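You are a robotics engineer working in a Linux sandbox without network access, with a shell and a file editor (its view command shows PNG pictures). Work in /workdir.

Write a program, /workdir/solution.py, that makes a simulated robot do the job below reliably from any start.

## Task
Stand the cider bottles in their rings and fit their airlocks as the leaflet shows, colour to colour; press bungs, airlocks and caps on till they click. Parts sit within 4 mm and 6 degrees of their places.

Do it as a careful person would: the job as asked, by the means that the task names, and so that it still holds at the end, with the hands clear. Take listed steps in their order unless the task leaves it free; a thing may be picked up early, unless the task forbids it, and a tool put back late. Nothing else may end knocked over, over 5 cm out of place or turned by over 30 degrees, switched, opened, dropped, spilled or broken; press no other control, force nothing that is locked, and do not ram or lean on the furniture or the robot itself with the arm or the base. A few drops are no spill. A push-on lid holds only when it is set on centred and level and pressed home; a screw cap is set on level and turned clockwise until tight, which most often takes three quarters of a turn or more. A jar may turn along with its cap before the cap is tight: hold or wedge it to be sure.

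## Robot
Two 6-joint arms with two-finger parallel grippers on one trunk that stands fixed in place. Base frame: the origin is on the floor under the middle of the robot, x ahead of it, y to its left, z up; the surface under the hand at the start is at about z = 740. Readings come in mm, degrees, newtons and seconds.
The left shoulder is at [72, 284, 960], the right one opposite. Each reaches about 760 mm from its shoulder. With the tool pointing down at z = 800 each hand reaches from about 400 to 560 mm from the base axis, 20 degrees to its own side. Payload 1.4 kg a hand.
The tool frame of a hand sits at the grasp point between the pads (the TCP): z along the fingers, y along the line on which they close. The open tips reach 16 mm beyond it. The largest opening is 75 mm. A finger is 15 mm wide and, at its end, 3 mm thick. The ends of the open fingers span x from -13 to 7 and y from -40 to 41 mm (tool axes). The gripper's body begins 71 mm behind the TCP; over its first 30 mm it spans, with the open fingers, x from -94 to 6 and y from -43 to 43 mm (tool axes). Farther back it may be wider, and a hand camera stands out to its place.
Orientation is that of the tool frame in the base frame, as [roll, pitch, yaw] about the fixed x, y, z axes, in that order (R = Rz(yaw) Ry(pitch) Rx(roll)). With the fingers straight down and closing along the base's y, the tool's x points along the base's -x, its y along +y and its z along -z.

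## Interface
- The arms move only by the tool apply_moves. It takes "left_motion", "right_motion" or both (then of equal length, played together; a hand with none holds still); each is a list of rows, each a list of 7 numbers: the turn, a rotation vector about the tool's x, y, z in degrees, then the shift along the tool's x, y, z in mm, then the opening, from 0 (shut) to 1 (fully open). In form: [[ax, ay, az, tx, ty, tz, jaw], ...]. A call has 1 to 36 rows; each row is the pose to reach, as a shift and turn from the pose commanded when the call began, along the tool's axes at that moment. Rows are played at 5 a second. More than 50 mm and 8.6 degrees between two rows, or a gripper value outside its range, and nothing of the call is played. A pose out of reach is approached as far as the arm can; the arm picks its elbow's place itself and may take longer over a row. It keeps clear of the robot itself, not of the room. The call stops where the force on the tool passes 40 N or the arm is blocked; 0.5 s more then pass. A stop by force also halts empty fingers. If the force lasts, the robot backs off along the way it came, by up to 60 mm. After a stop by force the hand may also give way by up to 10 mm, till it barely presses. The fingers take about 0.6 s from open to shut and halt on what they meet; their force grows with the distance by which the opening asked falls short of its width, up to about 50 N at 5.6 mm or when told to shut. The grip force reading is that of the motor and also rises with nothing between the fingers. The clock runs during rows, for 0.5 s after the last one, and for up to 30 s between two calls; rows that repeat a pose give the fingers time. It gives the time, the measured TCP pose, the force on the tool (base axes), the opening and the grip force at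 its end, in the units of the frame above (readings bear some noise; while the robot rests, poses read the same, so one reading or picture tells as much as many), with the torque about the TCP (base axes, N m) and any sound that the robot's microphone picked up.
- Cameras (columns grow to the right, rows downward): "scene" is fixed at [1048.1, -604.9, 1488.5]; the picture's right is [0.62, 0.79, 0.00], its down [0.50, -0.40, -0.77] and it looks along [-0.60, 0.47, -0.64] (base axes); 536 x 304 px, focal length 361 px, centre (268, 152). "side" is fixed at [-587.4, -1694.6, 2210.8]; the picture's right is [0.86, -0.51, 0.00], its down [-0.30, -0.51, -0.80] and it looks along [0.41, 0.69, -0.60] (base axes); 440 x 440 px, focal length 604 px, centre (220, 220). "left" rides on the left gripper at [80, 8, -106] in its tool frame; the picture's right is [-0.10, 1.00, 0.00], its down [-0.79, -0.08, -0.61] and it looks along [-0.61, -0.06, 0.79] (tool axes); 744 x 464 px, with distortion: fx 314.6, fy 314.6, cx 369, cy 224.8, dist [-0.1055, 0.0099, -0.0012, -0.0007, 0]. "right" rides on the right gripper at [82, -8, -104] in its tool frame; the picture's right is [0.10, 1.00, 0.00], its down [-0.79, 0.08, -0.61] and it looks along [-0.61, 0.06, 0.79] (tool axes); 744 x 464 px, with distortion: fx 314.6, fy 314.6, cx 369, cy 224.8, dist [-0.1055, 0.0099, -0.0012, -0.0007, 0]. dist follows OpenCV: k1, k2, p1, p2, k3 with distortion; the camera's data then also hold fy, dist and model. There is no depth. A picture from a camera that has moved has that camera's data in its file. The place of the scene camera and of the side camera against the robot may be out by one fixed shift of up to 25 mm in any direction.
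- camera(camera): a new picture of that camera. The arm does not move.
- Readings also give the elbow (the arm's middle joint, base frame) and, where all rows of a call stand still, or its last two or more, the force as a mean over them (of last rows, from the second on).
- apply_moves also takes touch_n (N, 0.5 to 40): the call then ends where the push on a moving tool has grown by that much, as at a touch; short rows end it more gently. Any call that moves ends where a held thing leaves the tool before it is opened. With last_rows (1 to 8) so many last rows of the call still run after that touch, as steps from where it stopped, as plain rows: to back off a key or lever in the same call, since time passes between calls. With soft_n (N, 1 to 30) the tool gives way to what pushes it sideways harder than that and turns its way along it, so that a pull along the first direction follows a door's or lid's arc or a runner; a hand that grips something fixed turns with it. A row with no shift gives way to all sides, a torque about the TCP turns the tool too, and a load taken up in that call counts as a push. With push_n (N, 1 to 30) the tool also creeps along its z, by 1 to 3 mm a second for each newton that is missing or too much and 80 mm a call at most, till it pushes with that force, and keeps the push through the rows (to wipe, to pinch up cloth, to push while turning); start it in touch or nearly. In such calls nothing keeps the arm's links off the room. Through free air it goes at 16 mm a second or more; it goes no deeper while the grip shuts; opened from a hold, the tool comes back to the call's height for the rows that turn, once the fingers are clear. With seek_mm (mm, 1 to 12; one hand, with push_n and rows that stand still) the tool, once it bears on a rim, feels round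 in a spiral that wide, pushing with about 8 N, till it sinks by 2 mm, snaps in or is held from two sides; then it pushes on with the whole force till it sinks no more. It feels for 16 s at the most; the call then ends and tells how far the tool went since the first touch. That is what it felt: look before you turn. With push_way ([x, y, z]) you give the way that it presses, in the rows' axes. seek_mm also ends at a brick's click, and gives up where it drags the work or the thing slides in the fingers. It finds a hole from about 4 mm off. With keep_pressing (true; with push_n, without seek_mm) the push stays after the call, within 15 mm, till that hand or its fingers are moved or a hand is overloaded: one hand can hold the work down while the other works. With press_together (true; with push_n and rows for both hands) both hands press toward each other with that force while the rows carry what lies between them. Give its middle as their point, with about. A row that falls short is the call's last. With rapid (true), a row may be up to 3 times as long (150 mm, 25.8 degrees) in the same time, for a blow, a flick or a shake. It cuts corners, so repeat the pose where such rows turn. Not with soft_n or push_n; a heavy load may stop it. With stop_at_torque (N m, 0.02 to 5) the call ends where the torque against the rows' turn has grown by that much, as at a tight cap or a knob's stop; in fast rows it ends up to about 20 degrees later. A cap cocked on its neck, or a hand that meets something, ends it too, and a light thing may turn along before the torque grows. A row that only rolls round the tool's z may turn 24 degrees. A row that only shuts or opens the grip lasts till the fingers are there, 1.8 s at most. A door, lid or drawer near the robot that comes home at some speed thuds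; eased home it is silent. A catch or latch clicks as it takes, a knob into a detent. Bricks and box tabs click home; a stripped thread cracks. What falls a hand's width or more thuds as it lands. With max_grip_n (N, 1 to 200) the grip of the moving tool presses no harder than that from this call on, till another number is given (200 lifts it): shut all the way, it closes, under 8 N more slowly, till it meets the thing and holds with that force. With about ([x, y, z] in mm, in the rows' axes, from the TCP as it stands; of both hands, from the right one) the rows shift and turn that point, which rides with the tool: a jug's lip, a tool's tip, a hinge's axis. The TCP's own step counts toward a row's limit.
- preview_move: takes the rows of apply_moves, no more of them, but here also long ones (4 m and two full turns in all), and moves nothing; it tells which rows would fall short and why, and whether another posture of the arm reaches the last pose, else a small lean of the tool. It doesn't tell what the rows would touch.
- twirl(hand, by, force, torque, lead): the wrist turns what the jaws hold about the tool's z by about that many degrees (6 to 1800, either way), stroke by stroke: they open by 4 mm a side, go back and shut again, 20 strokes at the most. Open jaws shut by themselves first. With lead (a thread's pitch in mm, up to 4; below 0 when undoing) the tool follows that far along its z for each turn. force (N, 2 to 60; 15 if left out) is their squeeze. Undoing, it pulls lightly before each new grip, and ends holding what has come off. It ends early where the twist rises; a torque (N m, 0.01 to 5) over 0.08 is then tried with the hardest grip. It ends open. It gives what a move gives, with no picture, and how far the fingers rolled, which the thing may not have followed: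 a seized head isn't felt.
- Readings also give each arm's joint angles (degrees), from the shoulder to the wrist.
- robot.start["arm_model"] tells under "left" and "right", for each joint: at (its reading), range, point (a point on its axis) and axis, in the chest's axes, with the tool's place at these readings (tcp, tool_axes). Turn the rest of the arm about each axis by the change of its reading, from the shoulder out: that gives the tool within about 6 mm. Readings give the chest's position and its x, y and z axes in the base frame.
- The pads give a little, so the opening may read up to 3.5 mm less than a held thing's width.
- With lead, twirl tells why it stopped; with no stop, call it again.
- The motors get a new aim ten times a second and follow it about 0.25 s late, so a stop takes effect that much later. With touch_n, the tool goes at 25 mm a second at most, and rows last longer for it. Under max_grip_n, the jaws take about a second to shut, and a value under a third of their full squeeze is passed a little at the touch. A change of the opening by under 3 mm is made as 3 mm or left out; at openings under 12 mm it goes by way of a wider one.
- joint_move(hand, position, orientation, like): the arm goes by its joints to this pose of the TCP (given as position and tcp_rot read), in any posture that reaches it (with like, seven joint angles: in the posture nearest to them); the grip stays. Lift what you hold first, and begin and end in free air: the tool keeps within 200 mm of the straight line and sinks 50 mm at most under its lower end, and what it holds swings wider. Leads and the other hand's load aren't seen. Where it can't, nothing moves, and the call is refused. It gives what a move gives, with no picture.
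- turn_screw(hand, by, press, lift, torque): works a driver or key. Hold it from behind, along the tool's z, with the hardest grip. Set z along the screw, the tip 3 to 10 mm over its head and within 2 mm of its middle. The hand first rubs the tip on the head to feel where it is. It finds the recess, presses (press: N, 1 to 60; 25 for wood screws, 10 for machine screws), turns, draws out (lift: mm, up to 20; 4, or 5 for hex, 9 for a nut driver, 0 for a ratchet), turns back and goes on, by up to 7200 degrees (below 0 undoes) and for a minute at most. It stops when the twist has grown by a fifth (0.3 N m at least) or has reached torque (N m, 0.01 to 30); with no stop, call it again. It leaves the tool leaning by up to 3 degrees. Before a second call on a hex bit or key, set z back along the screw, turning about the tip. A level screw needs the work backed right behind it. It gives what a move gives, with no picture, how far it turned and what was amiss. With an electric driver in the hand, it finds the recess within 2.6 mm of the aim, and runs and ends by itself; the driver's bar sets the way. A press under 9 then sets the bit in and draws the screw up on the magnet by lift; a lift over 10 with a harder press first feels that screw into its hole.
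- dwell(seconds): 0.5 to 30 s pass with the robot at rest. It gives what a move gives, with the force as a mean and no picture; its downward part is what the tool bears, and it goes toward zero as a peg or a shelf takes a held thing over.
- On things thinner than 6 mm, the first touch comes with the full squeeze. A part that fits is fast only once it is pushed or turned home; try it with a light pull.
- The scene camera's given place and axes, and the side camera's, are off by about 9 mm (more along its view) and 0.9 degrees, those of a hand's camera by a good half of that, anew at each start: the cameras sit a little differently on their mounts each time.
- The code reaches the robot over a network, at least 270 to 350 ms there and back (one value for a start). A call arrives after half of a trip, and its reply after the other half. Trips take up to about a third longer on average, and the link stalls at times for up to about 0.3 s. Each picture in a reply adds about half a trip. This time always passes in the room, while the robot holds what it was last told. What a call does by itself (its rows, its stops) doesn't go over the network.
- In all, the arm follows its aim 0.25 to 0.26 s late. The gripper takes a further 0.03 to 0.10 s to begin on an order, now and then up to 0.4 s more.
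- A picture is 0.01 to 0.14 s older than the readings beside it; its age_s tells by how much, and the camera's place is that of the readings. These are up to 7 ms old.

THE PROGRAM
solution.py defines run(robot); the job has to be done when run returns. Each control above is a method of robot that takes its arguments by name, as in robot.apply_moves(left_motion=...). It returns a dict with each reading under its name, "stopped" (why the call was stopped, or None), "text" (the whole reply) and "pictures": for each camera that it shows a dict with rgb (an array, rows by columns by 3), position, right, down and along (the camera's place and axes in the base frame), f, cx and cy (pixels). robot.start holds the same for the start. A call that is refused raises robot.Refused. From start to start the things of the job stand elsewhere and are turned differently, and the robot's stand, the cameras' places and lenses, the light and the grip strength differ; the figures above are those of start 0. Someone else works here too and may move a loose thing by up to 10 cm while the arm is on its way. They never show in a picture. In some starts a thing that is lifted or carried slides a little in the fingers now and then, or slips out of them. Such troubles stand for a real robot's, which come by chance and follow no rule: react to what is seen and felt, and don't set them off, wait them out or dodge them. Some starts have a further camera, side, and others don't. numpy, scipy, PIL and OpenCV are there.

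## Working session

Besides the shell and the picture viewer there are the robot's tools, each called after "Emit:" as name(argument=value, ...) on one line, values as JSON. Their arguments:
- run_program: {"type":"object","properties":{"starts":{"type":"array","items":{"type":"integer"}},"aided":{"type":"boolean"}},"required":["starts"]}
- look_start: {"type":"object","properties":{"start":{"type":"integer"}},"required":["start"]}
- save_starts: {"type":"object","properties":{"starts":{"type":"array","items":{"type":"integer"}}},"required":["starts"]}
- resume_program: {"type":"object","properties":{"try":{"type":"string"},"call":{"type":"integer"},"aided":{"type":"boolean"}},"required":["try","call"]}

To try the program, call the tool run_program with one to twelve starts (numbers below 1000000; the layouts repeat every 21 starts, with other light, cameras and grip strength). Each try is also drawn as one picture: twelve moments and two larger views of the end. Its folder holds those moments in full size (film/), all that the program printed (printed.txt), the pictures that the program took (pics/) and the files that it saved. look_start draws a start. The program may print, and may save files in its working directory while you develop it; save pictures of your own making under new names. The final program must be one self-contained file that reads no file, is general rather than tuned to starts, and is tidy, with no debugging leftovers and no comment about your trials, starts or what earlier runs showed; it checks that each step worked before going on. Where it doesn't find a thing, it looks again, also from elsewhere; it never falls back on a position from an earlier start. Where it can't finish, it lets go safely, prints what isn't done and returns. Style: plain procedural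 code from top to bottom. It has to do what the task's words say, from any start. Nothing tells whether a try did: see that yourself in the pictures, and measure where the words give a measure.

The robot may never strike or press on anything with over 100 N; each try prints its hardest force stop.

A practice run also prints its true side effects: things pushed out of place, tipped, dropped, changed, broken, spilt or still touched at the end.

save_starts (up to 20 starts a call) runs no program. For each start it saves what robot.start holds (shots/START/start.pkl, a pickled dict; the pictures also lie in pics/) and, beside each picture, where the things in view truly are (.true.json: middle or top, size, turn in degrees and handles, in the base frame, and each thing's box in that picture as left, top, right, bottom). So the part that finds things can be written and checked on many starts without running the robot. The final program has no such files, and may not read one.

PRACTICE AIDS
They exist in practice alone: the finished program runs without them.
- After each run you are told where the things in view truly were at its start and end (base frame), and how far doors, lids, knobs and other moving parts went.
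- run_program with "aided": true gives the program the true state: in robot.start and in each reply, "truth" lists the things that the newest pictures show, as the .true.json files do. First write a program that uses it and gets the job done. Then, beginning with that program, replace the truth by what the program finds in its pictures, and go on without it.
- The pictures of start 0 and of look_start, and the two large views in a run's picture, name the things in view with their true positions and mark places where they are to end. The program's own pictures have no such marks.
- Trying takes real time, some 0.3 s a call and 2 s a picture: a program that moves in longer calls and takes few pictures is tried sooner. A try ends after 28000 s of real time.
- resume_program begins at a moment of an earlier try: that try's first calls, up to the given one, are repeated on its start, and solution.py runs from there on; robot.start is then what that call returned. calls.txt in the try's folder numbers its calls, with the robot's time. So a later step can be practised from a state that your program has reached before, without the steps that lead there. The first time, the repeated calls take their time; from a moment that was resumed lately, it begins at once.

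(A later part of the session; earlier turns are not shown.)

View /workdir/view/a.png

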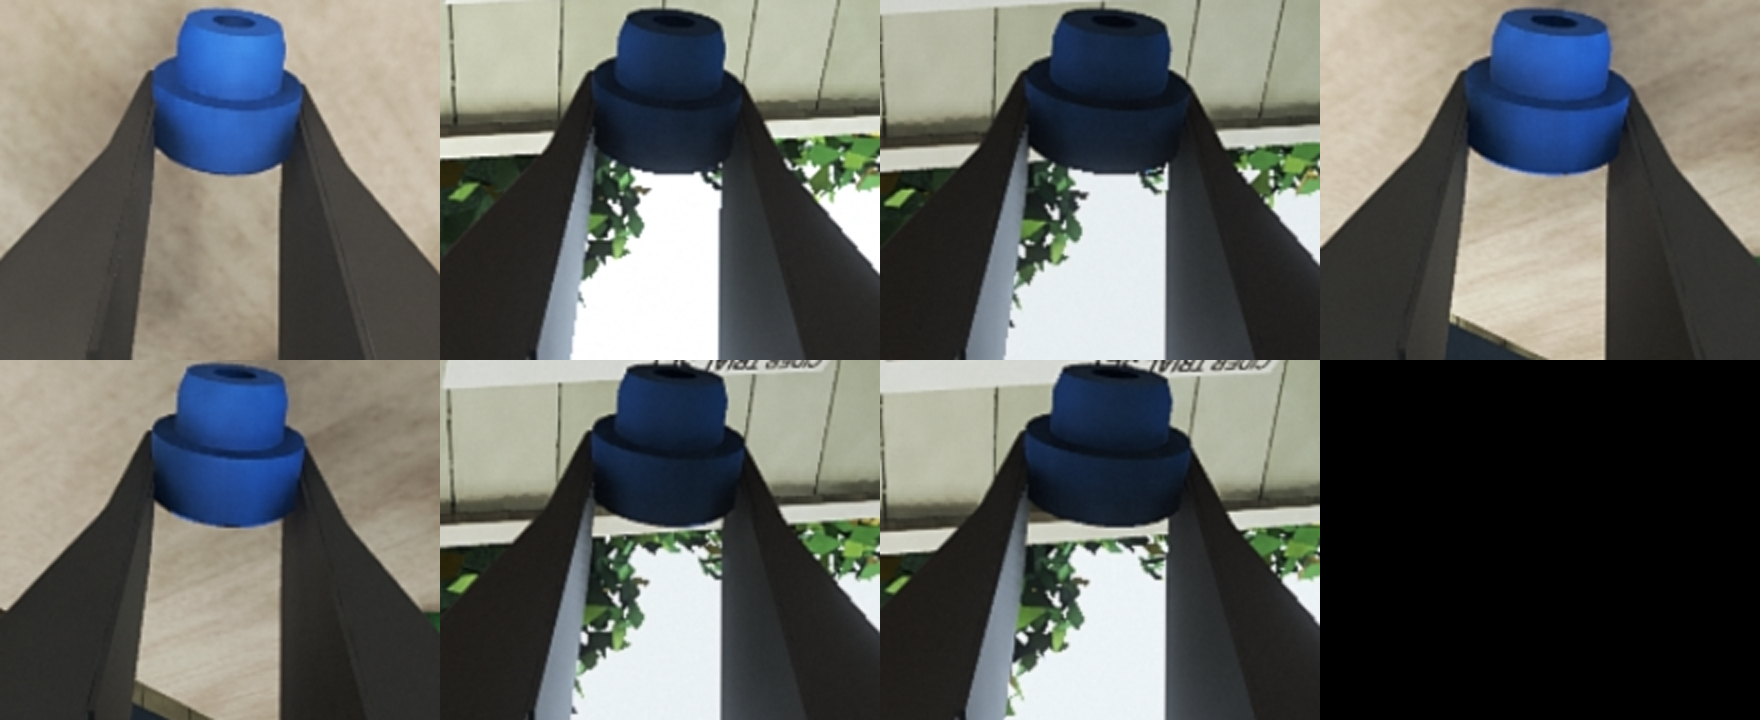

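```bash
cd /workdir && wc -l src/*.py && cat src/6_job.py
```

```text
   237 src/1_model.py
   524 src/2_see.py
   343 src/3_find.py
   511 src/4_plan.py
   276 src/5_move.py
   492 src/6_job.py
  2383 total


# ---------------------------------------------------------------- taking and putting down

def pick(thing, grasp):
    """Take a thing up, checking by eye that it is still there and by touch that it is held."""
    arm = grasp.arm
    planned = goal = compose(ground_frame(thing.pose), grasp.tool)
    arm.jaw = grasp.width / 75
    travel(arm, (goal[0] + STANDOFF * way_back(goal[1], thing.kind), goal[1]))
    for back in (22, 0):
        loosen(thing, [1, 1, 0, 0, 0, 0])
        view = look(arm, thing)
        if not thing.seen and (back or outline(view, thing, thing.pose).share > 0.5):
            forget(thing)
            raise Setback("it is not where it was")
        goal = compose(ground_frame(thing.pose), grasp.tool)
        if norm(goal[0] - planned[0]) > 10 or norm(angles(goal[1].T @ planned[1])) > 10:
            raise Setback("it has moved")
        if freedom(joints_for(arm, *goal)) < 1:
            raise Setback("it is barely in reach")
        way = [(goal[0] + short * way_back(goal[1], thing.kind), goal[1]) for short in (back, 0, 11)]
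        if min(room_at(arm, pose, grasp.width, thing) for pose in way) < -2:
            raise Setback("something is in the way")
        glide(arm, way[0])
    settle(arm, goal, 0.9, 4)
    miss = compose(invert(tool_pose(arm)), goal)[0]
    if norm(miss) > 5:
        raise Setback("the fingers did not get round it")
    set_jaws(arm, 0, max_grip_n=HOLD[thing.kind][2])
    if not (-8 if thing.kind == "bung" else -4) < arm.width - grasp.girth < 5:
        set_jaws(arm, grasp.width)
        raise Setback("the fingers missed it")
    assume(thing, (grasp.held[0] + miss * [1, 0, 1], grasp.held[1]), [1, 0.7, 1, 1.5, 3, 1.5], arm)
    thing.squash = np.clip(1 - (arm.width + 1.5) / grasp.girth, 0, 0.15) * (thing.kind == "bung")
    arm.load, arm.burden = thing, BOTTLE_WEIGHT * (thing.kind == "bottle")
    thing.seat, thing.nudge, thing.propped, world.clicked = None, 0.0, False, False
    glide(arm, (goal[0] + 35 * Z, goal[1]), 6)
    check_load(arm)


def lose_load(arm):
    """Note that the held part has gone: into its seat if it was right above it, else to somewhere below."""
    thing, seat = arm.load, seat_for(arm.load)
    if norm((foot_of(arm) - seat.pose[0])[:2]) < 10:
        set_on(thing, seat)
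    else:
        forget(thing)
    arm.load, arm.burden, arm.trim = None, 0.0, np.zeros(6)


def check_load(arm):
    if arm.width < 6:
        lose_load(arm)
        raise Setback("it slipped from the fingers")
    loosen(arm.load, [0.3, 0.1, 0.3, 0.3, 0.7, 0.3])


def carrying(arm, foot, axis, R):
    """The tool pose, turned about as R, at which the held thing has this foot and axis."""
    return holding(arm.load.pose, foot, aligning(R @ arm.load.pose[1][:, 2], axis) @ R)


def let_go(arm, sigma):
    """Open the fingers where the held thing is and draw back, from a bottle's belly till they no longer flank it."""
    thing, (p, R) = arm.load, tool_pose(arm)
    assume(thing, compose((p, R), thing.pose), sigma)
    if arm.burden:
        arm.burden, arm.trim = 0.0, np.zeros(6)
        glide(arm, (p, R))
    arm.load, shut = None, arm.width
    set_jaws(arm, shut + 20)
    if arm.width < shut + 6:  # the fingertips are caught inside a rim
        set_jaws(arm, shut)
        glide(arm, (p + 8 * Z, R), 4)
        set_jaws(arm, shut + 20)
    glide(arm, (p + (70 * way_back(R) if shut > 50 else 30 * way_back(R, thing.kind)), R))


def foot_of(arm):
    return compose(tool_pose(arm), arm.load.pose)[0]


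def drag(arm, way):
    """Bear down lightly at the first of these tool poses and keep that up through the others."""
    way = [(way[0][0] + 4 * Z, way[0][1]), way[0], way[0], *way, way[-1], way[-1]]
    forces = np.r_[0, 0.3, 0.7, np.ones(len(way) - 3)] * DRAGGING_PUSH
    commands = [command_for(arm, pose) for pose in way]
    play(arm, [q + force * bearing(arm, q, pose[0]) for q, force, pose in zip(commands, forces, way)])


def tip_over(arm, pose, axis):
    """Right a cap on edge: dragged along the table, it swivels in an eased grip as the hand leans over and back."""
    pivot, forth = pose[0] + pose[1][:, 2] * HOLD["cap"][1], -unit(axis * [1, 1, 0])
    stages = tipping(place_of(arm, pose)[4], np.sign(np.cross(pose[1][:, 1], Z) @ forth))
    stages = [*np.linspace(0 * X, stages[0], 8), *np.linspace(stages[0], stages[1], 23)[1:], *stages[2:]]
    way = [moved(swung(pose, pivot, np.cross(forth, Z) * swing), np.r_[forth * pull + Z * lift, 0 * X])
           for pull, swing, lift in stages]
    set_jaws(arm, 0, max_grip_n=TIPPING_GRIP)
    drag(arm, way[:-3])
    for step in way[-3:]:
        glide(arm, step, 4)
    set_jaws(arm, 0, max_grip_n=HOLD["cap"][2])


def put_down(arm, keep_clear=None):
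    """Put the held thing on the table where it is easy to take again."""
    thing = arm.load
    look(arm, thing)
    (foot, attitude), rest, R = resting_place(arm, thing, next_base(thing), future(thing.kind, thing), keep_clear)
    travel(arm, carrying(arm, foot + 25 * Z, attitude[:, 2], R))
    check_load(arm)
    look(arm, thing)
    above = carrying(arm, foot + 6 * Z, attitude[:, 2], R)
    glide(arm, above)
    settle(arm, above, 1.5)
    down, fall = carrying(arm, foot - 0.8 * Z, attitude[:, 2], R), between(attitude[:, 2], rest[1][:, 2])
    if fall > 60:
        tip_over(arm, down, attitude[:, 2])
    else:
        glide(arm, down, 3)
    let_go(arm, [1] * 6)
    thing.laid_ready, spread = thing.kind != "bottle", 3 + min(fall, 30) / 6
    assume(thing, rest, [spread, spread, 0.4, 0.3, 0.3, 0] if is_standing(rest) else [spread, spread, 1, 2, 2, 5])
    if fall > 60:
        look(arm, thing)


def tow(thing, arm, pose, pull):
    """Drag a part closer with the shut fingertips resting on it."""
    (p, R), planned = pose, thing.pose[0]
    arm.jaw = 0.6
    travel(arm, (p + 45 * way_back(R), R))
    loosen(thing, [1, 1, 0, 0, 0, 0])
    look(arm, thing)
    if not thing.seen:
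        forget(thing)
        raise Setback("it is not where it was")
    if norm(thing.pose[0] - planned) > 10:
        raise Setback("it has moved")
    p, arm.jaw = p + thing.pose[0] - planned, 0.0
    glide(arm, (p + 12 * Z, R))
    settle(arm, (p + 12 * Z, R), 2)
    drag(arm, [(p + pull * share, R) for share in np.r_[0, eased(14)]])
    play(arm, [command_for(arm, (p + pull + Z * up, R)) for up in (0, 10, 25, 40)])
    set_jaws(arm, 45)
    assume(thing, moved(thing.pose, np.r_[pull, 0 * X]), [5, 5, 0.4, 0.3, 0.3, 0 if is_standing(thing.pose) else 10])
    look(arm, thing)
    if not thing.seen:
        forget(thing)
    elif norm(thing.pose[0] - planned) < 15:
        raise Setback("it did not come along")


def relay(thing, keep_clear=None, depth=0):
    """Bring a thing to a handier place, first taking away what is in the way."""
    for planner in (any_grasp, towing):
        way = planner(thing, scene(thing))
        if way and planner is towing:
            return tow(thing, *way)
        if way:
            pick(thing, way)
            return put_down(way.arm, keep_clear)
        others = sorted((other for other in loose_things() if other is not thing and other.pose),
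                        key=lambda other: norm(middle_of(other) - middle_of(thing)))[:7]
        if depth < 2 and planner(thing, scene(thing, *others)):
            for other in others[::-1]:
                rest = [kept for kept in others if kept is not other]
                if planner(thing, scene(thing, *rest)):
                    others = rest
            return relay(min(others, key=lambda other: any_grasp(other, scene(other)) is None), thing, depth + 1)
    thing.nudge = min(thing.nudge + 1.5, 7.5)
    if thing.failures % 2:
        forget(thing)
    raise Setback("no hand can get at it")


# ---------------------------------------------------------------- fitting

# Where to try a seat's mouth, one after another: so far beyond and to the left of where it is seen.
DODGES = ((0, 0), (1.5, 0), (-1.5, 0), (3, 0), (-3, 0), (-0.8, 1.3), (-0.8, -1.3), (0.8, 1.3), (0.8, -1.3), (0, 0),
          (-3, 1.5), (-3, -1.5), (3, 1.5), (3, -1.5))
LEAD = {"bottle": 0, "bung": 0.7, "airlock": -0.7, "float": 1.6, "cap": -0.3}  # how much farther off a held part looks
PROUD = {"bottle": 9, "bung": 6, "airlock": 8, "float": 5, "cap": 4.5}         # how high it may stay once it is in


def loose_things():
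    return [thing for thing in world.things if thing.kind in STEPS and not thing.seat]


def seat_for(thing):
    """The ring or bottle on which a part belongs."""
    if thing.kind == "float":
        return next(the("bottle", colour) for colour in COLOURS if "float" not in the("bottle", colour).stack)
    return the("ring" if thing.kind == "bottle" else "bottle", thing.colour)


def next_base(thing):
    return the("ring", seat_for(thing).colour).pose[0]


def future(kind, thing):
    """The solids that a part of this kind may have to keep clear of when its turn comes."""
    solids = scene(*[other for other in world.things if other.kind in STEPS])
    for colour in COLOURS:
        stack = STEPS[:STEPS.index(kind) + (colour != seat_for(thing).colour)]
        solids += solids_of(the("bottle", colour), STACK_SPARE, the("ring", colour).pose, stack) if stack else []
    return solids


def set_on(thing, seat):
    thing.seat, lean = seat, LEAN[thing.kind]
    assume(thing, (on_axis(seat, SEAT[thing.kind]), np.eye(3)), [1.5, 1.5, 1, lean, lean, 0])


def check_seated(view, thing):
    """Make sure that a picture shows a part straight on its seat."""
    if not thing.seen and not find_askew(view, thing):
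        forget(thing)
        raise Setback("it is not on its seat")
    if norm(thing.pose[0] - on_axis(thing.seat, SEAT[thing.kind])) > 6 or between(thing.pose[1][:, 2], Z) > 12:
        thing.seat = None
        raise Setback("it sits askew")


def seek(thing):
    """Look for a part: on its seat, if it was last seen there, and then on the table."""
    seat, kind, last_seen = seat_for(thing), thing.kind, thing.last_seen
    due = kind == "bottle" or seat.fitted and STEPS[len(seat.stack)] == kind != "float"
    if due and last_seen is not None and norm((last_seen - seat.pose[0])[:2]) < 60:
        thing.lost, spot = False, on_axis(seat, SEAT[kind] + LENGTH[kind] / 2)
        for swing in (0, 50):
            view = look_at(spot, heading(spot - nearest_arm(spot).base) + swing, seat)
            set_on(thing, seat)
            mark_hidden(view)
            if find_askew(view, thing):
                return
            thing.pose = thing.seat = None
    search(thing)


def take_aim(arm, seat, R):
    """Hover over a seat till the picture shows the held part straight above it."""
    height = MOUTH[arm.load.kind] + HOVER
    for _ in range(3):
        over = carrying(arm, on_axis(seat, height), Z, R)
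        if room_at(arm, over, arm.width) < 0:
            raise Setback("it lies badly in the fingers")
        glide(arm, over)
        check_load(arm)
        stood = seat.pose[0]
        look(arm, arm.load, seat)
        if norm(seat.pose[0] - stood) > 8:
            raise Setback("its seat has moved")
        if norm(carrying(arm, on_axis(seat, height), Z, R)[0] - over[0]) < 3:
            break
    if not arm.load.seen:
        raise Setback("the held part is not seen")


def dip(arm, mouth, R):
    """Lower the held part straight into a mouth, a little way."""
    close = carrying(arm, mouth + 4 * Z, Z, R)
    glide(arm, close, 5)
    settle(arm, close, 1.0 if arm.load.kind == "float" else 0.6, 5)
    play(arm, [command_for(arm, carrying(arm, mouth - Z * depth, Z, R)) for depth in (0.5, 5)])


def hook_on(arm, mouth, R):
    """Hook the near edge of the held cap over a rim, draw it up against the cup and swing it down."""
    ahead = level(heading(R[:, 1]) - 90)
    steps = ((-4, 9, 1), (-4, 1.5, 1), (-1, 1.2, 1), (2, 1, 1), (2, 0, 0.7), (2, -1.5, 0.4), (1.5, -3, 0.1), (1, -5, 0))
    poses = [carrying(arm, mouth + forth * ahead + up * Z, Z - ahead * share * np.tan(np.radians(HOOK)), R)
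             for forth, up, share in steps]
    glide(arm, poses[0], 5)
    glide(arm, poses[1], 4)
    settle(arm, poses[1], 0.8)
    play(arm, [command_for(arm, pose) for pose in poses[2:]])


def sink(arm, seat, R, dodge):
    """Lower a part that has entered its seat all the way; tells whether it went down, and straight."""
    thing, height = arm.load, RELEASE[arm.load.kind]
    if thing.kind == "float":  # the fingertips have to stay out of the cup
        height = max(height, MOUTH["float"] + 8 - ((FINGER_EDGE - thing.pose[0]) @ thing.pose[1][:, 2]).min())
    goal = on_axis(seat, height)
    glide(arm, carrying(arm, goal - Z + dodge, Z, R), 3)
    if thing.kind != "float":
        loosen(thing, [1.5, 0.3, 1.5, 1, 4, 1])
        look(arm, thing, seat)
    foot, attitude = compose(tool_pose(arm), thing.pose)
    if (foot - goal)[2] < PROUD[thing.kind] and between(attitude[:, 2], Z) < 8:
        return True
    glide(arm, moved(tool_pose(arm), np.r_[12 * Z, 0 * X]), 4)
    return False


def insert(arm, seat):
    """Set the held part on its seat, aiming by eye and feeling round where it lands on the rim."""
    thing = arm.load
    kind = thing.kind
    look(arm, thing)
    way = fitting(arm, kind, thing.pose, seat.pose[0], scene(), 2)
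    if way is None:
        raise Setback("it lies badly in the fingers")
    R = way[1]
    ahead, left = level(heading(R[:, 1]) - np.array([90, 0]))
    travel(arm, carrying(arm, on_axis(seat, MOUTH[kind] + HOVER) - 30 * ahead, Z, R))
    check_load(arm)
    loosen(seat, [0.7, 0.7, 0, 0, 0, 0])
    view = look(arm, thing, seat)
    missed = not seat.seen and kind != "bottle" and outline(view, seat, seat.pose).share > 0.5
    for count, (forth, across) in enumerate(DODGES):
        take_aim(arm, seat, R)
        if count == 0 and missed and not seat.seen:
            raise Setback("its bottle is not seen")
        if room_at(arm, carrying(arm, on_axis(seat, RELEASE[kind]), Z, R), GIRTH[kind] + 20) < -3:
            raise Setback("it lies badly in the fingers")
        dodge = (forth * ahead + across * left) * (1.5 if kind in ("bottle", "float") else 1) + LEAD[kind] * ahead
        mouth = on_axis(seat, MOUTH[kind]) + dodge
        (hook_on if kind == "cap" and count % 4 != 3 else dip)(arm, mouth, R)
        if (mouth - foot_of(arm))[2] > (3.3 if kind == "float" else 2) and sink(arm, seat, R, dodge / 2):
            let_go(arm, [1] * 6)
            return set_on(thing, seat)
        loosen(thing, [0.2, 0, 0.2, 0, 2, 0])
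    thing.ends_known = kind != "float"
    raise Setback("it does not go in")


def push_until_click(arm, lever):
    """Push down ever harder at this point of the tool, holding it steady sideways, then ease off."""
    start, (p, R) = arm.command, arm.reading
    point = p + R @ lever
    J = jacobian(arm, read_joints(arm), point)
    push, steer = bearing(arm, read_joints(arm), point), np.zeros(6)
    for force in np.arange(3, 43, 3):
        play(arm, [start + push * (force - 1.5) + steer, start + push * force + steer])
        if world.clicked:
            break
        now = arm.reading
        drift = np.r_[(point - now[0] - now[1] @ lever) * [1, 1, 0], angles(R @ now[1].T) / 2]
        steer += 0.7 * np.linalg.lstsq(J, drift, rcond=None)[0]
    play(arm, [start + (arm.command - start) * share for share in np.linspace(0.9, 0, 8)])


def press(thing, handy):
    """Press a part that sits on its stack till it clicks."""
    kind, bottle = thing.kind, thing.seat
    arm, (p, R), width = pressing(kind, bottle.pose[0], scene(thing, bottle), handy)
    offset = p - bottle.pose[0] - Z * SEAT[kind]
    arm.jaw = width / 75
    travel(arm, (p + Z * PRESS_GAP[kind], R))
    check_seated(look(arm, thing, bottle), thing)
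    if world.clicked:  # it went home in a move that was then stopped
        return
    lean = aligning(Z, thing.pose[1][:, 2])
    goal = compose((thing.pose[0], lean), (offset + Z * 4 * (kind != "airlock"), R))
    glide(arm, goal, 6)
    settle(arm, goal, 1.0)
    if kind == "airlock":
        set_jaws(arm, 0, max_grip_n=35)
    glide(arm, (on_axis(bottle, SEAT[kind]) + offset, R), 2)
    push_until_click(arm, R.T @ (Z * PRESS[kind][0] - offset))
    if kind == "airlock":
        set_jaws(arm, width)
    glide(arm, (p + Z * PRESS_GAP[kind], R))
    loosen(bottle, [0.7, 0.7, 0, 0, 0, 0])
    if not world.clicked:
        raise Setback("no click")


def confirm(thing, arm):
    """Make sure that a part which has been set on its seat is home, and count it to its stack."""
    if thing.kind in PRESS:
        press(thing, arm)
    elif thing.kind == "bottle":
        check_seated(look(arm, thing), thing)
    else:
        cup = on_axis(thing.seat, MOUTH["float"])
        views = (look_at(cup, heading(cup - arm.base) + swing, thing.seat) for swing in (0, 50))
        if not any(thing.seat.seen and shows_float(view, thing.seat) for view in views):
            forget(thing)
            raise Setback("it is not in its cup")
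    if thing.kind != "bottle":
        thing.seat.stack.append(thing.kind)
        thing.pose = None
    thing.fitted, world.clicked = True, False


# ---------------------------------------------------------------- the job

def endangered():
    """A loose part that would be hard to get at once the bottles and their fittings stand in its way."""
    for thing in loose_things():
        if thing.pose and thing.failures < 4 and norm(thing.pose[0] - thing.safe_at) > 5:
            later = any_grasp(thing, future(thing.kind, thing))
            now = later and later.cost > 6 and any_grasp(thing, scene(thing))
            if not later or (now and now.cost < later.cost - 3):
                return thing
            thing.safe_at = thing.pose[0]


def advance(thing):
    """Take the next step with this part."""
    if thing.seat:
        return confirm(thing, min(world.arms, key=lambda arm: arm.parked))
    if not thing.pose:
        return seek(thing)
    seat, solids = seat_for(thing), scene(thing)
    grasp = first_reachable(thing, direct_grasps(thing, thing.pose, seat.pose[0], solids, solids), solids)
    if not grasp:
        thing.failures += thing.laid_ready
        return relay(thing)
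    fallen = is_fallen_bottle(thing, thing.pose)
    pick(thing, grasp)
    return put_down(grasp.arm) if fallen else insert(grasp.arm, seat)


def recover():
    """After a setback, note what has left the fingers and lift the working hand clear."""
    for arm in world.arms:
        if not arm.parked:
            if arm.load and arm.width < 6:
                lose_load(arm)
            if not arm.load and arm.jaw == 0:
                set_jaws(arm, arm.width + 20)
            p, R = tool_pose(arm)
            if arm.load or room_at(arm, (p, R), arm.width) < 15:
                glide(arm, (p + 30 * way_back(R), R))
            arm.trim = np.zeros(6)
            if norm(forward(arm, arm.command)[0] - forward(arm, command_for(arm, tool_pose(arm)))[0]) > 6:
                take_up_rest(arm)


def attempt(step, thing):
    """Do a step with a thing; a setback counts against that thing."""
    try:
        step(thing)
    except (Setback, world.robot.Refused) as setback:
        print(f"{thing.colour} {thing.kind}: {setback}")
        thing.failures += 1
        try:
            recover()
        except (Setback, world.robot.Refused) as setback:
            print(f"drawing back: {setback}")


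def next_part(kind):
    """The part of this kind to go on with: one that is under way or laid ready, else the one farthest off."""
    parts = [thing for thing in world.things if thing.kind == kind and not thing.fitted]
    return min(parts, default=None, key=lambda thing: (
        not thing.seat, thing.failures // 2, thing.pose is None, not thing.laid_ready,
        -min(norm((thing.pose[0] - arm.base)[:2]) for arm in world.arms) if thing.pose else 0))


def do_step(kind):
    """Fit all three parts of one kind; tells whether that worked."""
    for _ in range(80):
        thing = next_part(kind)
        if thing is None or thing.failures > 10:
            return thing is None
        held = [arm.load for arm in world.arms if arm.load]
        lost = [part for part in loose_things() if part.lost and not part.pose]
        unsure = [part for part in loose_things() if part.pose and not part.ends_known]
        if held:
            attempt(lambda part: put_down(part.holder), held[0])
        elif thing.seat:
            attempt(advance, thing)
        elif lost:
            attempt(seek, lost[0])
        elif unsure:
            attempt(inspect, unsure[0])
        elif risky := endangered():
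            attempt(relay, risky)
        else:
            attempt(advance, thing)
    return False


def run(robot):
    new_world(robot)
    try:
        survey()
        all(do_step(kind) for kind in STEPS)
        for arm in world.arms:
            if arm.load:
                attempt(lambda part: put_down(part.holder), arm.load)
            park(arm)
    except (Setback, robot.Refused) as setback:
        print(f"Stopped: {setback}")
    undone = [f"{thing.colour} {thing.kind}" for thing in world.things if thing.kind in STEPS and not thing.fitted]
    print("Not fitted: " + ", ".join(undone) if undone else "All three bottles are fitted.")
```

```bash
cd /workdir && cat src/5_move.py
```

```text
# ---------------------------------------------------------------- moving

def ask(control, **arguments):
    """Call one of the robot's controls and note whether a click is heard."""
    reply = control(**arguments)
    world.clicked |= "snap" in str(reply.get("heard"))
    return reply


def tool_pose(arm):
    return true_pose(arm, read_joints(arm))


def readings_for(arm, pose):
    q = inverse(arm, *compose(invert(foot_error(arm)), pose))
    return q - joint_error(arm, q)


def bearing(arm, q, point):
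    """How far the soft joints must be commanded beyond q to push down with 1 N at this point."""
    return -COMPLIANCE * np.degrees(jacobian(arm, q, point)[2]) / 1000


def command_for(arm, pose):
    q = readings_for(arm, pose)
    return q + arm.trim - arm.burden * bearing(arm, q, pose[0])


def within_limits(q, spare=3):
    """Joint angles that come near q, the shoulder and wrist making up for an elbow that can't straighten."""
    excess = max(LIMITS[0, 2] + spare - q[2], 0)
    return np.clip(q + excess * np.array([0, -0.49, 1, -0.51, 0, 0]), LIMITS[0] + 0.3, LIMITS[1] - 0.3)


def steady_command(arm, pose):
    """A command with some more bend in the elbow of an arm held out level: nearly straight, it starts to swing."""
    q = command_for(arm, pose)
    return within_limits(q, np.interp(q[1], [60, 70], [3, 6.5]))


def take_up_rest(arm):
    """Count the next rows from where the arm has come to rest."""
    arm.trim = np.zeros(6)
    arm.command = command_for(arm, tool_pose(arm))


def halted(arm, reason):
    if arm.load and "left the tool" in reason:
        lose_load(arm)
        reason = "it slipped from the fingers"
    take_up_rest(arm)
    raise Setback(reason)


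def play(arm, commands, **options):
    """Send joint commands as rows; a call that is stopped or falls short is a setback."""
    rows, last = [], arm.command
    for q in map(within_limits, commands):
        p, R = compose(invert(forward(arm, last)), forward(arm, q))
        count = int(max(norm(p) / 44, norm(angles(R)) / 7.6, np.abs(q - last).max() / 10)) + 1
        rows += [last + (q - last) * (k + 1) / count for k in range(count)]
        last = q
    for k in range(0, len(rows), 36):
        origin = invert(forward(arm, arm.command))
        steps = [compose(origin, forward(arm, q)) for q in rows[k:k + 36]]
        motion = [[*angles(R).tolist(), *p.tolist(), arm.jaw] for p, R in steps]
        reply = ask(world.robot.apply_moves, **{arm.name + "_motion": motion}, **options)
        take_readings(reply)
        arm.command, arm.parked = rows[k:k + 36][-1], False
        if reply["stopped"] or "out of reach" in reply["text"]:
            halted(arm, reply["stopped"] or "out of reach")


def eased(count):
    return (1 - np.cos(np.pi * np.arange(1, count + 1) / count)) / 2


def glide(arm, pose, step=10):
    """Go straight to a true pose, so many mm a row; a stretched arm gets longer to come to rest."""
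    start = tool_pose(arm)
    twist = np.r_[pose[0] - start[0], angles(pose[1] @ start[1].T)]
    count = int(max(norm(twist[:3]) / step, norm(twist[3:]) / 4)) + 2
    commands = [steady_command(arm, moved(start, twist * share)) for share in eased(count)]
    play(arm, commands + commands[-1:] * (2 if commands[-1][2] < 36 else 0))


def settle(arm, pose, tolerance, tries=3):
    """Work off what the soft joints fall short of a true pose; its height counts half."""
    for _ in range(tries):
        if norm((tool_pose(arm)[0] - pose[0]) * [1, 1, 0.5]) < tolerance:
            break
        arm.trim = arm.trim + 0.7 * (within_limits(readings_for(arm, pose)) - read_joints(arm))
        arm.trim /= max(np.abs(arm.trim).max() / 4, 1)
        play(arm, [command_for(arm, pose)])


def room_at(arm, pose, width, *ignored):
    return clearance(arm, pose[0][None], pose[1][None], width, scene(*ignored))[0]


def way_to(arm, pose):
    load = arm.load and balls_of(arm.load.kind, arm.load.pose)
    return find_path(arm, place_of(arm, tool_pose(arm)), place_of(arm, pose), arm.width, scene(), load, arm.burden > 0)


def travel(arm, pose):
    """Go to a true pose round all that is in the way, the other arm having made room."""
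    for other in world.arms:
        if other is not arm and not other.parked and not other.load:
            park(other)
    path = way_to(arm, pose)
    if path is None and not arm.load and not arm.parked:
        park(arm)
        path = way_to(arm, pose)
    if path is None:
        raise Setback("no free way")
    follow(arm, path)


def follow(arm, path):
    arm.trim = np.zeros(6)
    for a, b in zip(path, path[1:]):
        p, R = poses_at(arm, np.linspace(a, b, 10))
        rows = max(norm(np.diff(p, axis=0)).sum() / 24, sum(norm(angles(A.T @ B)) for A, B in zip(R, R[1:])) / 4.5)
        places = a + eased(int(rows * (1.4 if arm.burden else 1)) + 3)[:, None] * (b - a)
        play(arm, [steady_command(arm, pose) for pose in zip(*poses_at(arm, places))])
        if norm(tool_pose(arm)[0] - p[-1]) > 20:
            halted(arm, "the arm is off its course")
        drift, goal = arm.reading[0] - forward(arm, arm.command)[0], arm.command
        if norm(drift) > 5 and not arm.burden:  # the pose from which the robot counts its rows has shifted
            arm.command = inverse(arm, *moved(forward(arm, goal), np.r_[drift, 0 * X]))
            play(arm, [goal])


def park(arm):
    """Take an arm up and out of the way."""
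    start, goal = place_of(arm, tool_pose(arm)), parking(arm)
    path = find_path(arm, start, goal, arm.width, scene(), margins=(40, 22, 10, 0, -15))
    follow(arm, [start, start + [0, -20, 60, 0, 0, 0], goal] if path is None else path)
    arm.parked = True


def set_jaws(arm, width, **options):
    arm.jaw = float(np.clip(width / 75, 0, 1))
    play(arm, [arm.command] * 3, **options)


# ---------------------------------------------------------------- looking

# Places from which a hand surveys the table: heading, distance, height, swing and tilt.
SURVEY = [(45, 260, 1040, 0, 11), (0, 260, 1040, 0, 11), (-45, 280, 1040, 0, 12), (-40, 420, 1060, 0, 27),
          (-10, 420, 1060, 0, 27), (22, 400, 1060, 0, 25), (0, 380, 1040, -50, 30), (-20, 380, 1040, 50, 30)]
MORE_SURVEY = [(85, 280, 1040, 0, 12), (55, 420, 1060, 0, 27), (70, 380, 1040, 50, 30), (25, 530, 1010, 0, 37),
               (0, 530, 1010, 0, 37), (-25, 530, 1010, 0, 37), (-20, 220, 1040, 0, 10)]


def snapshot(arm):
    return make_view(arm, ask(world.robot.camera, camera=arm.name)["pictures"][arm.name])


def stations(places, arms):
    return [(arm, poses_at(arm, own_side(arm, *place))) for arm in arms for place in places]


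def views_from(posts):
    """Pictures from those of these arms and tool poses that can be reached."""
    views = []
    for arm, pose in posts:
        if room_at(arm, pose, 75) > 15 and way_to(arm, pose) is not None:
            arm.jaw = 1.0
            travel(arm, pose)
            views.append(snapshot(arm))
    return views


def survey():
    """Map the table with both hand cameras."""
    views = []
    for arm in sorted(world.arms, key=lambda arm: arm.side * arm.reading[0][1]):
        views.append(snapshot(arm))
        park(arm)
    views += views_from(stations(SURVEY, world.arms))
    map_table(views)
    for arm in world.arms[::-1]:
        if not all(thing.pose for thing in world.things):
            more = views_from(stations(MORE_SURVEY, [arm]))
            for view in more:
                study(view)
            views = more + views
            locate_missing(views, SURE)
    locate_missing(views, LIKELY)
    if not all(the("ring", colour).pose for colour in COLOURS):
        raise Setback("the three rings are not found")
    world.table = table_grid()


def search(thing):
    """Look for a thing: first from close to where it was last seen, then from all round."""
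    thing.lost, posts, views = False, stations(SURVEY + MORE_SURVEY, world.arms), []
    if thing.last_seen is not None:
        spot = np.r_[thing.last_seen[:2], TABLE + LENGTH[thing.kind]]
        posts.sort(key=lambda post: norm(post[1][0] + 250 * post[1][1][:, 2] - spot))
        outward = heading(spot - nearest_arm(spot).base)
        posts[:0] = [post for swing in (0, 70, -70) for post in vantages(spot, outward + swing, (130, 200))[:1]]
    for post in posts:
        for view in views_from([post]):
            study(view)
            views.insert(0, view)
            if len(views) in (2, 3, 5, 8, 12, 18) and locate(thing, views, least=SURE):
                return
    for thing.propped, least in ((False, SURE), (True, SURE), (False, LIKELY), (True, PLAIN)):
        if locate(thing, views, least=least):
            return
    thing.propped, thing.failures = False, thing.failures + 2
    raise Setback("not found")


def forget(thing):
    if thing.pose:
        thing.last_seen = tool_pose(thing.holder)[0] if thing.holder else middle_of(thing)
    thing.pose = thing.holder = thing.seat = None
    thing.lost, thing.laid_ready = True, False


def look(arm, *wanted):
    """Take a picture and follow all things in it, also those that have moved; try harder for the wanted ones."""
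    view = snapshot(arm)
    study(view)
    for thing in world.things:
        loose = not (thing.holder or thing.seat or thing.kind == "ring")
        if thing.pose and thing.holder in (None, arm) and not thing.seen:
            memory = remember()
            if thing in wanted:
                loosen(thing, [6, 1.5, 6, 5, 15, 5] if thing.holder else
                       [6, 6, 0, 0, 0, 0] if is_standing(thing.pose) else [6, 6, 2, 4, 4, 15])
                thing.seen = track(view, thing)
            if not thing.seen:
                restore(memory)
                if loose and outline(view, thing, thing.pose).share > 0.6:
                    thing.seen = locate(thing, [view], middle_of(thing), LIKELY if thing in wanted else PLAIN)
                if not thing.seen:
                    restore(memory)
                place_camera(view)
                mark_hidden(view)
        if loose and thing in wanted and thing.seen and thing.seen.score < 0.75:
            thing.seen = find_better(view, thing) or thing.seen
    if arm.load and not (arm.load.seen and arm.load.seen.score > 0.72):
        arm.load.seen = find_slid(view, arm.load) or arm.load.seen
    return view


def look_at(point, azimuth, *wanted):
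    """Look at a point from close by, about along this azimuth."""
    for arm, pose in vantages(point, azimuth, (70, 130))[:12]:
        if way_to(arm, pose) is not None:
            arm.jaw = 1.0
            travel(arm, pose)
            return look(arm, *wanted)
    raise Setback("no place to look from")


def inspect(thing):
    """Tell a thing's ends apart: look along a float, or across a fallen bottle, till a picture leaves no doubt."""
    thing.ends_known, axis = True, turn(Z * 90 * (thing.kind == "bottle")) @ thing.pose[1][:, 2]
    middle = on_axis(thing, 55 if thing.kind == "bottle" else LENGTH["float"] / 2)
    outward = middle - nearest_arm(middle).base
    azimuth = heading(outward if is_standing(thing.pose) else axis * np.sign(axis @ outward))
    for swing in (0, 25, -25, 180):
        view = look_at(middle, azimuth + swing, thing)
        thing.ends_known, reverse = True, swung(thing.pose, middle, 180 * thing.pose[1][:, 1])
        if not thing.seen and not refit(view, thing, [reverse], [4, 4, 0.8, 1, 1, 5 * (not is_standing(reverse))], 0.6):
            return forget(thing)
        if ends_agree(view, thing, thing.pose) > 0:
            return
```

```bash
cd /workdir && cat src/1_model.py && grep -n "squash" src/*.py dev.py mock.py
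```

```text
"""Stand the cider bottles in their rings and fit bungs, airlocks, floats and caps to them.

The hand cameras match outlines of known shapes; one Kalman filter keeps the poses of all things
together with the errors of both arms and cameras.  Units: mm, degrees, newtons; base frame.
"""
import cv2
import numpy as np

X, Y, Z = np.eye(3)
TABLE = 740.0
TRAY = TABLE + 20
COLOURS = ("red", "green", "blue")
HUES = (None, *COLOURS, "yellow", "white")
STEPS = ("bottle", "bung", "airlock", "float", "cap")


class Record:
    """A plain bundle of named values."""

    def __init__(self, **values):
        vars(self).update(values)


class Setback(Exception):
    """A step did not work; the message says how."""


world = Record()


# ---------------------------------------------------------------- geometry

def turn(vector):
    """Rotation matrix of a rotation vector."""
    return cv2.Rodrigues(np.radians(np.asarray(vector, float)))[0]


def angles(R):
    """Rotation vector of a rotation matrix."""
    return np.degrees(cv2.Rodrigues(np.ascontiguousarray(R))[0].ravel())


def norm(v):
    return np.sqrt((v * v).sum(-1))


def unit(v):
    return v / (norm(v)[..., None] + 1e-12)


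def heading(v):
    return np.degrees(np.arctan2(v[..., 1], v[..., 0]))


def level(angle):
    """Horizontal unit vector(s) with this heading."""
    a = np.radians(angle)
    return np.stack([np.cos(a), np.sin(a), 0 * a], -1)


def wrap(angle):
    return (angle + 180) % 360 - 180


def between(a, b):
    return np.degrees(np.arccos(np.clip(unit(a) @ unit(b), -1, 1)))


def aligning(a, b):
    """The least rotation that takes direction a to direction b."""
    return turn(unit(np.cross(a, b)) * between(a, b))


def compose(a, b):
    """Pose b, given in the frame of pose a, in a's parent frame; a pose is (position, rotation)."""
    return a[0] + a[1] @ b[0], a[1] @ b[1]


def invert(a):
    return -a[1].T @ a[0], a[1].T


def aimed(azimuth, tilt, bank=0.0):
    """Tool rotation(s): the fingers lean from straight down towards the azimuth; the jaws' line rises by the bank."""
    t, b = np.radians(tilt)[..., None], np.radians(bank)[..., None]
    ahead, left = level(azimuth), level(azimuth + 90)
    along = ahead * np.sin(t) + (left * np.sin(b) - Z * np.cos(b)) * np.cos(t)
    across = left * np.cos(b) + Z * np.sin(b) + 0 * t
    return np.stack([np.cross(across, along), across, along], -1)


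def is_standing(pose):
    return abs(pose[1][2, 2]) > 0.75


def leaning(yaw, lean):
    """Rotation of a thing that leans back so far that its foot swings towards this heading."""
    return turn(Z * yaw) @ turn(Y * -lean)


# ---------------------------------------------------------------- arm

LINKS = np.array([[20, 0, 0], [0, 0, 264], [-60, 0, 245], [0, 0, 74], [0, 0, 0], [44, 0, 166.3]])
AXES = np.array([Z, Y, Y, Y, X, Z])
# The elbow is kept so far from straight that it can't snap through to the other side.
LIMITS = np.array([[-140, -85, 26, -85, -85, -115], [140, 115, 170, 85, 85, 115]])
MASSES = ((1.4, 1, 0.5), (1.0, 2, 0.5), (0.45, 2, 1), (0.4, 3, 1), (0.9, 5, 0.4))  # kg, link, share of it
COMPLIANCE = np.array([0.15, 0.15, 0.16, 3.8, 3.8, 3.8])  # degrees per N m

# An arm's errors: joint offsets, passing joint play, sag per N m, shift and turn of its foot and of
# its camera, and the bias of edges in its pictures (px).
OFFSET, PLAY, SAG, FOOT, MOUNT = (slice(k, k + 6) for k in range(0, 30, 6))
BIAS, ERRORS = 30, 31
ERROR_MEAN = np.r_[0, 0.6, -1.3, 1.1, 0, 0, np.zeros(6), 0, 0.04, 0.06, 0.15, 0.4, 0,
                   0.5, 0.5, -5, -0.15, -0.85, 0, np.zeros(7)]
ERROR_SIGMA = np.r_[0.6, 0.7, 1.0, 2.8, 1.5, 2.5, 0.16, 0.1, 0.1, 0.15, 0.2, 0.2, 0, 0.04, 0.07, 0.25, 0.4, 0.1,
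                    3, 3, 3.5, 0.3, 0.45, 0, 5.5, 5.5, 5.5, 0.4, 0.4, 0.4, 0.25]
HOME = np.array([0, 20, 80, 80, 0, 0.0])  # the posture round which the read position is about right


def chain(arm, q):
    """Joint origins (then the TCP), joint axes and the tool's rotation at joint angles q."""
    points, axes, R = [arm.base], [], np.eye(3)
    for angle, axis, link in zip(q, AXES, LINKS):
        axes.append(R @ axis)
        R = R @ turn(axis * angle)
        points.append(points[-1] + R @ link)
    return np.array(points), np.array(axes), R


def forward(arm, q):
    points, _, R = chain(arm, q)
    return points[-1], R


def inverse(arm, p, R):
    """Joint angles for tool pose(s); out of reach, the elbow's angle falls below its limit."""
    wrist = p - R @ LINKS[5] - arm.base
    yaw = heading(wrist)
    ahead, left = (np.einsum("...i,...ij->...j", level(yaw + a), R) for a in (0, 90))
    bend = np.arcsin(np.clip(-left[..., 2], -1, 1))
    pitch = np.arctan2(ahead[..., 2], R[..., 2, 2]) % (2 * np.pi)
    roll = np.arctan2(left[..., 0], left[..., 1])
    out = norm(wrist[..., :2]) - LINKS[0, 0] - LINKS[3, 2] * np.sin(pitch)
    up = wrist[..., 2] - LINKS[3, 2] * np.cos(pitch)
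    upper, fore = norm(LINKS[1]), norm(LINKS[2])
    fold = np.arccos(np.clip((out ** 2 + up ** 2 - upper ** 2 - fore ** 2) / (2 * upper * fore), -1, 1))
    shoulder = np.arctan2(out, up) - np.arctan2(fore * np.sin(fold), upper + fore * np.cos(fold))
    elbow = fold - np.arctan2(LINKS[2, 0], LINKS[2, 2])
    return np.degrees(np.stack([np.radians(yaw), shoulder, elbow, pitch - shoulder - elbow, bend, roll], -1))


def jacobian(arm, q, point):
    """Shift of a point on the tool (mm) and its turn (degrees) for each degree of each joint."""
    points, axes, _ = chain(arm, q)
    return np.hstack([np.radians(np.cross(axes, point - points[:6])), axes]).T


def weight_torques(arm, q):
    points, axes, _ = chain(arm, q)
    torques = np.zeros(6)
    for mass, link, share in MASSES:
        centre = points[link] + share * (points[link + 1] - points[link])
        lever = centre - points[:link + 1]
        torques[:link + 1] += mass * 0.00981 * (lever[:, 0] * axes[:link + 1, 1] - lever[:, 1] * axes[:link + 1, 0])
    return torques


def joint_error(arm, q):
    """How far the joints truly stand from their readings q."""
    return arm.errors[OFFSET] + arm.errors[PLAY] + arm.errors[SAG] * weight_torques(arm, q)


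def true_pose(arm, q):
    return compose(foot_error(arm), forward(arm, q + joint_error(arm, q)))


def foot_error(arm):
    R = turn(arm.errors[FOOT][3:])
    return arm.base + arm.errors[FOOT][:3] - R @ arm.base, R


# ---------------------------------------------------------------- shapes

def lathe(*profile):
    """Corner points of a convex piece with these (height, radius) rings."""
    return np.concatenate([r * level(np.arange(0, 360, 10.0)) + h * Z for h, r in profile])


def block(xs, ys, zs):
    return np.array([[x, y, z] for x in xs for y in ys for z in zs], float)


# Convex pieces from the foot up, each with whether it bears the thing's colour.
PIECES = {
    "ring": [(lathe((0, 37.5), (20, 37.5)), True)],
    "bottle": [(lathe((0, 31), (25, 33)), False), (lathe((25, 33.1), (85, 33.1)), True),
               (lathe((85, 33.1), (100, 33), (122, 16)), False), (lathe((122, 16), (145, 17)), False)],
    "bung": [(lathe((0, 10.4), (3.3, 11.7), (12, 11.9)), True), (lathe((12, 17), (25.2, 17), (26, 16.2)), True)],
    "airlock": [(lathe((0, 2.8), (4, 4.3), (16, 4.4)), True), (lathe((16.2, 8.4), (30, 8.4)), True),
                (lathe((30.2, 12), (34.4, 17.1), (47, 17), (82, 16.9)), True)],
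    "float": [(lathe((0, 11.2), (42, 11.1), (44, 9.7)), True)],
    "cap": [(lathe((0, 19.9), (12.5, 20), (14, 18.7)), True)],
    "rack": [(block((-90, 90), (-30, 30), (0, 29.9)), False), (block((-90, 90), (-30, 30), (30,)), True)],
}
# Cylinders (radius, from, to) that enclose each round thing.
CYLINDERS = {
    "ring": [(38, 0, 22)], "bottle": [(33, 0, 108), (25, 108, 118), (17, 118, 145)],
    "bung": [(11.5, 0, 12), (17, 12, 26)], "airlock": [(4.5, 0, 16), (8.5, 16, 30), (17, 30, 82)],
    "float": [(11, 0, 44)], "cap": [(20, 0, 14)],
}
LENGTH = {kind: pieces[-1][2] for kind, pieces in CYLINDERS.items()}
RADIUS = {kind: max(piece[0] for piece in pieces) for kind, pieces in CYLINDERS.items()}
FALLEN = dict.fromkeys(STEPS, (90,)) | {"bung": (63, 90)}                    # leans of things on their side
SEAT = {"bottle": 0, "bung": 133, "airlock": 143, "float": 177, "cap": 216}  # height of each foot in a stack


def lowest(kind, R):
    """The height of a turned thing's lowest point over its foot."""
    return min((points @ R[2]).min() for points, _ in PIECES[kind])


def resting(kind, spot, yaw, lean):
    """The pose in which a thing, leaning so, touches the ground with its middle over the spot."""
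    R = leaning(yaw, lean)
    return spot - R[:, 2] * [1, 1, 0] * LENGTH.get(kind, 0) / 2 - Z * lowest(kind, R), R


# One finger in the tool frame, y from its pad: the outline near its tip, and its whole body.
FINGER_EDGE = np.array([[-25.9, 0, -10], [-6.15, 0, 14.8], [5.8, -0.2, 14], [5.8, 2.5, 14],
                        [5.8, 7.25, -12.7], [5.8, 16.55, -35]])
FINGER_BODY = np.vstack([FINGER_EDGE, block((6, -58), (0, 24), (-52, -70))])
PALM = block((6, -96), (-46, 46), (-68, -100))


def finger(points, width, side):
    return (points + Y * width / 2) * [1, side, 1]
src/2_see.py:14:    world.things = [Record(kind=kind, colour=colour, slot=2 * ERRORS + 6 * k, pose=None, holder=None, squash=0.0,
src/2_see.py:238:    """The convex pieces of a thing and of what is fitted to it; a held one is squashed between the jaws."""
src/2_see.py:240:    R = pose[1] @ (np.eye(3) - thing.squash * np.outer(*thing.pose[1][[1, 1]])) if thing.holder else pose[1]
src/2_see.py:382:    The unknowns are its shift and turn, the edge bias, this outline's own shift and bias, and its squash.
src/2_see.py:390:    give = 0.3 * thing.squash if thing.holder else 0
src/2_see.py:519:    fingers = Record(kind="fingers", colour="dark", pose=(0 * X, np.eye(3)), holder=arm, squash=0.0,
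src/6_job.py:35:    thing.squash = np.clip(1 - (arm.width + 1.5) / grasp.girth, 0, 0.15) * (thing.kind == "bung")
```

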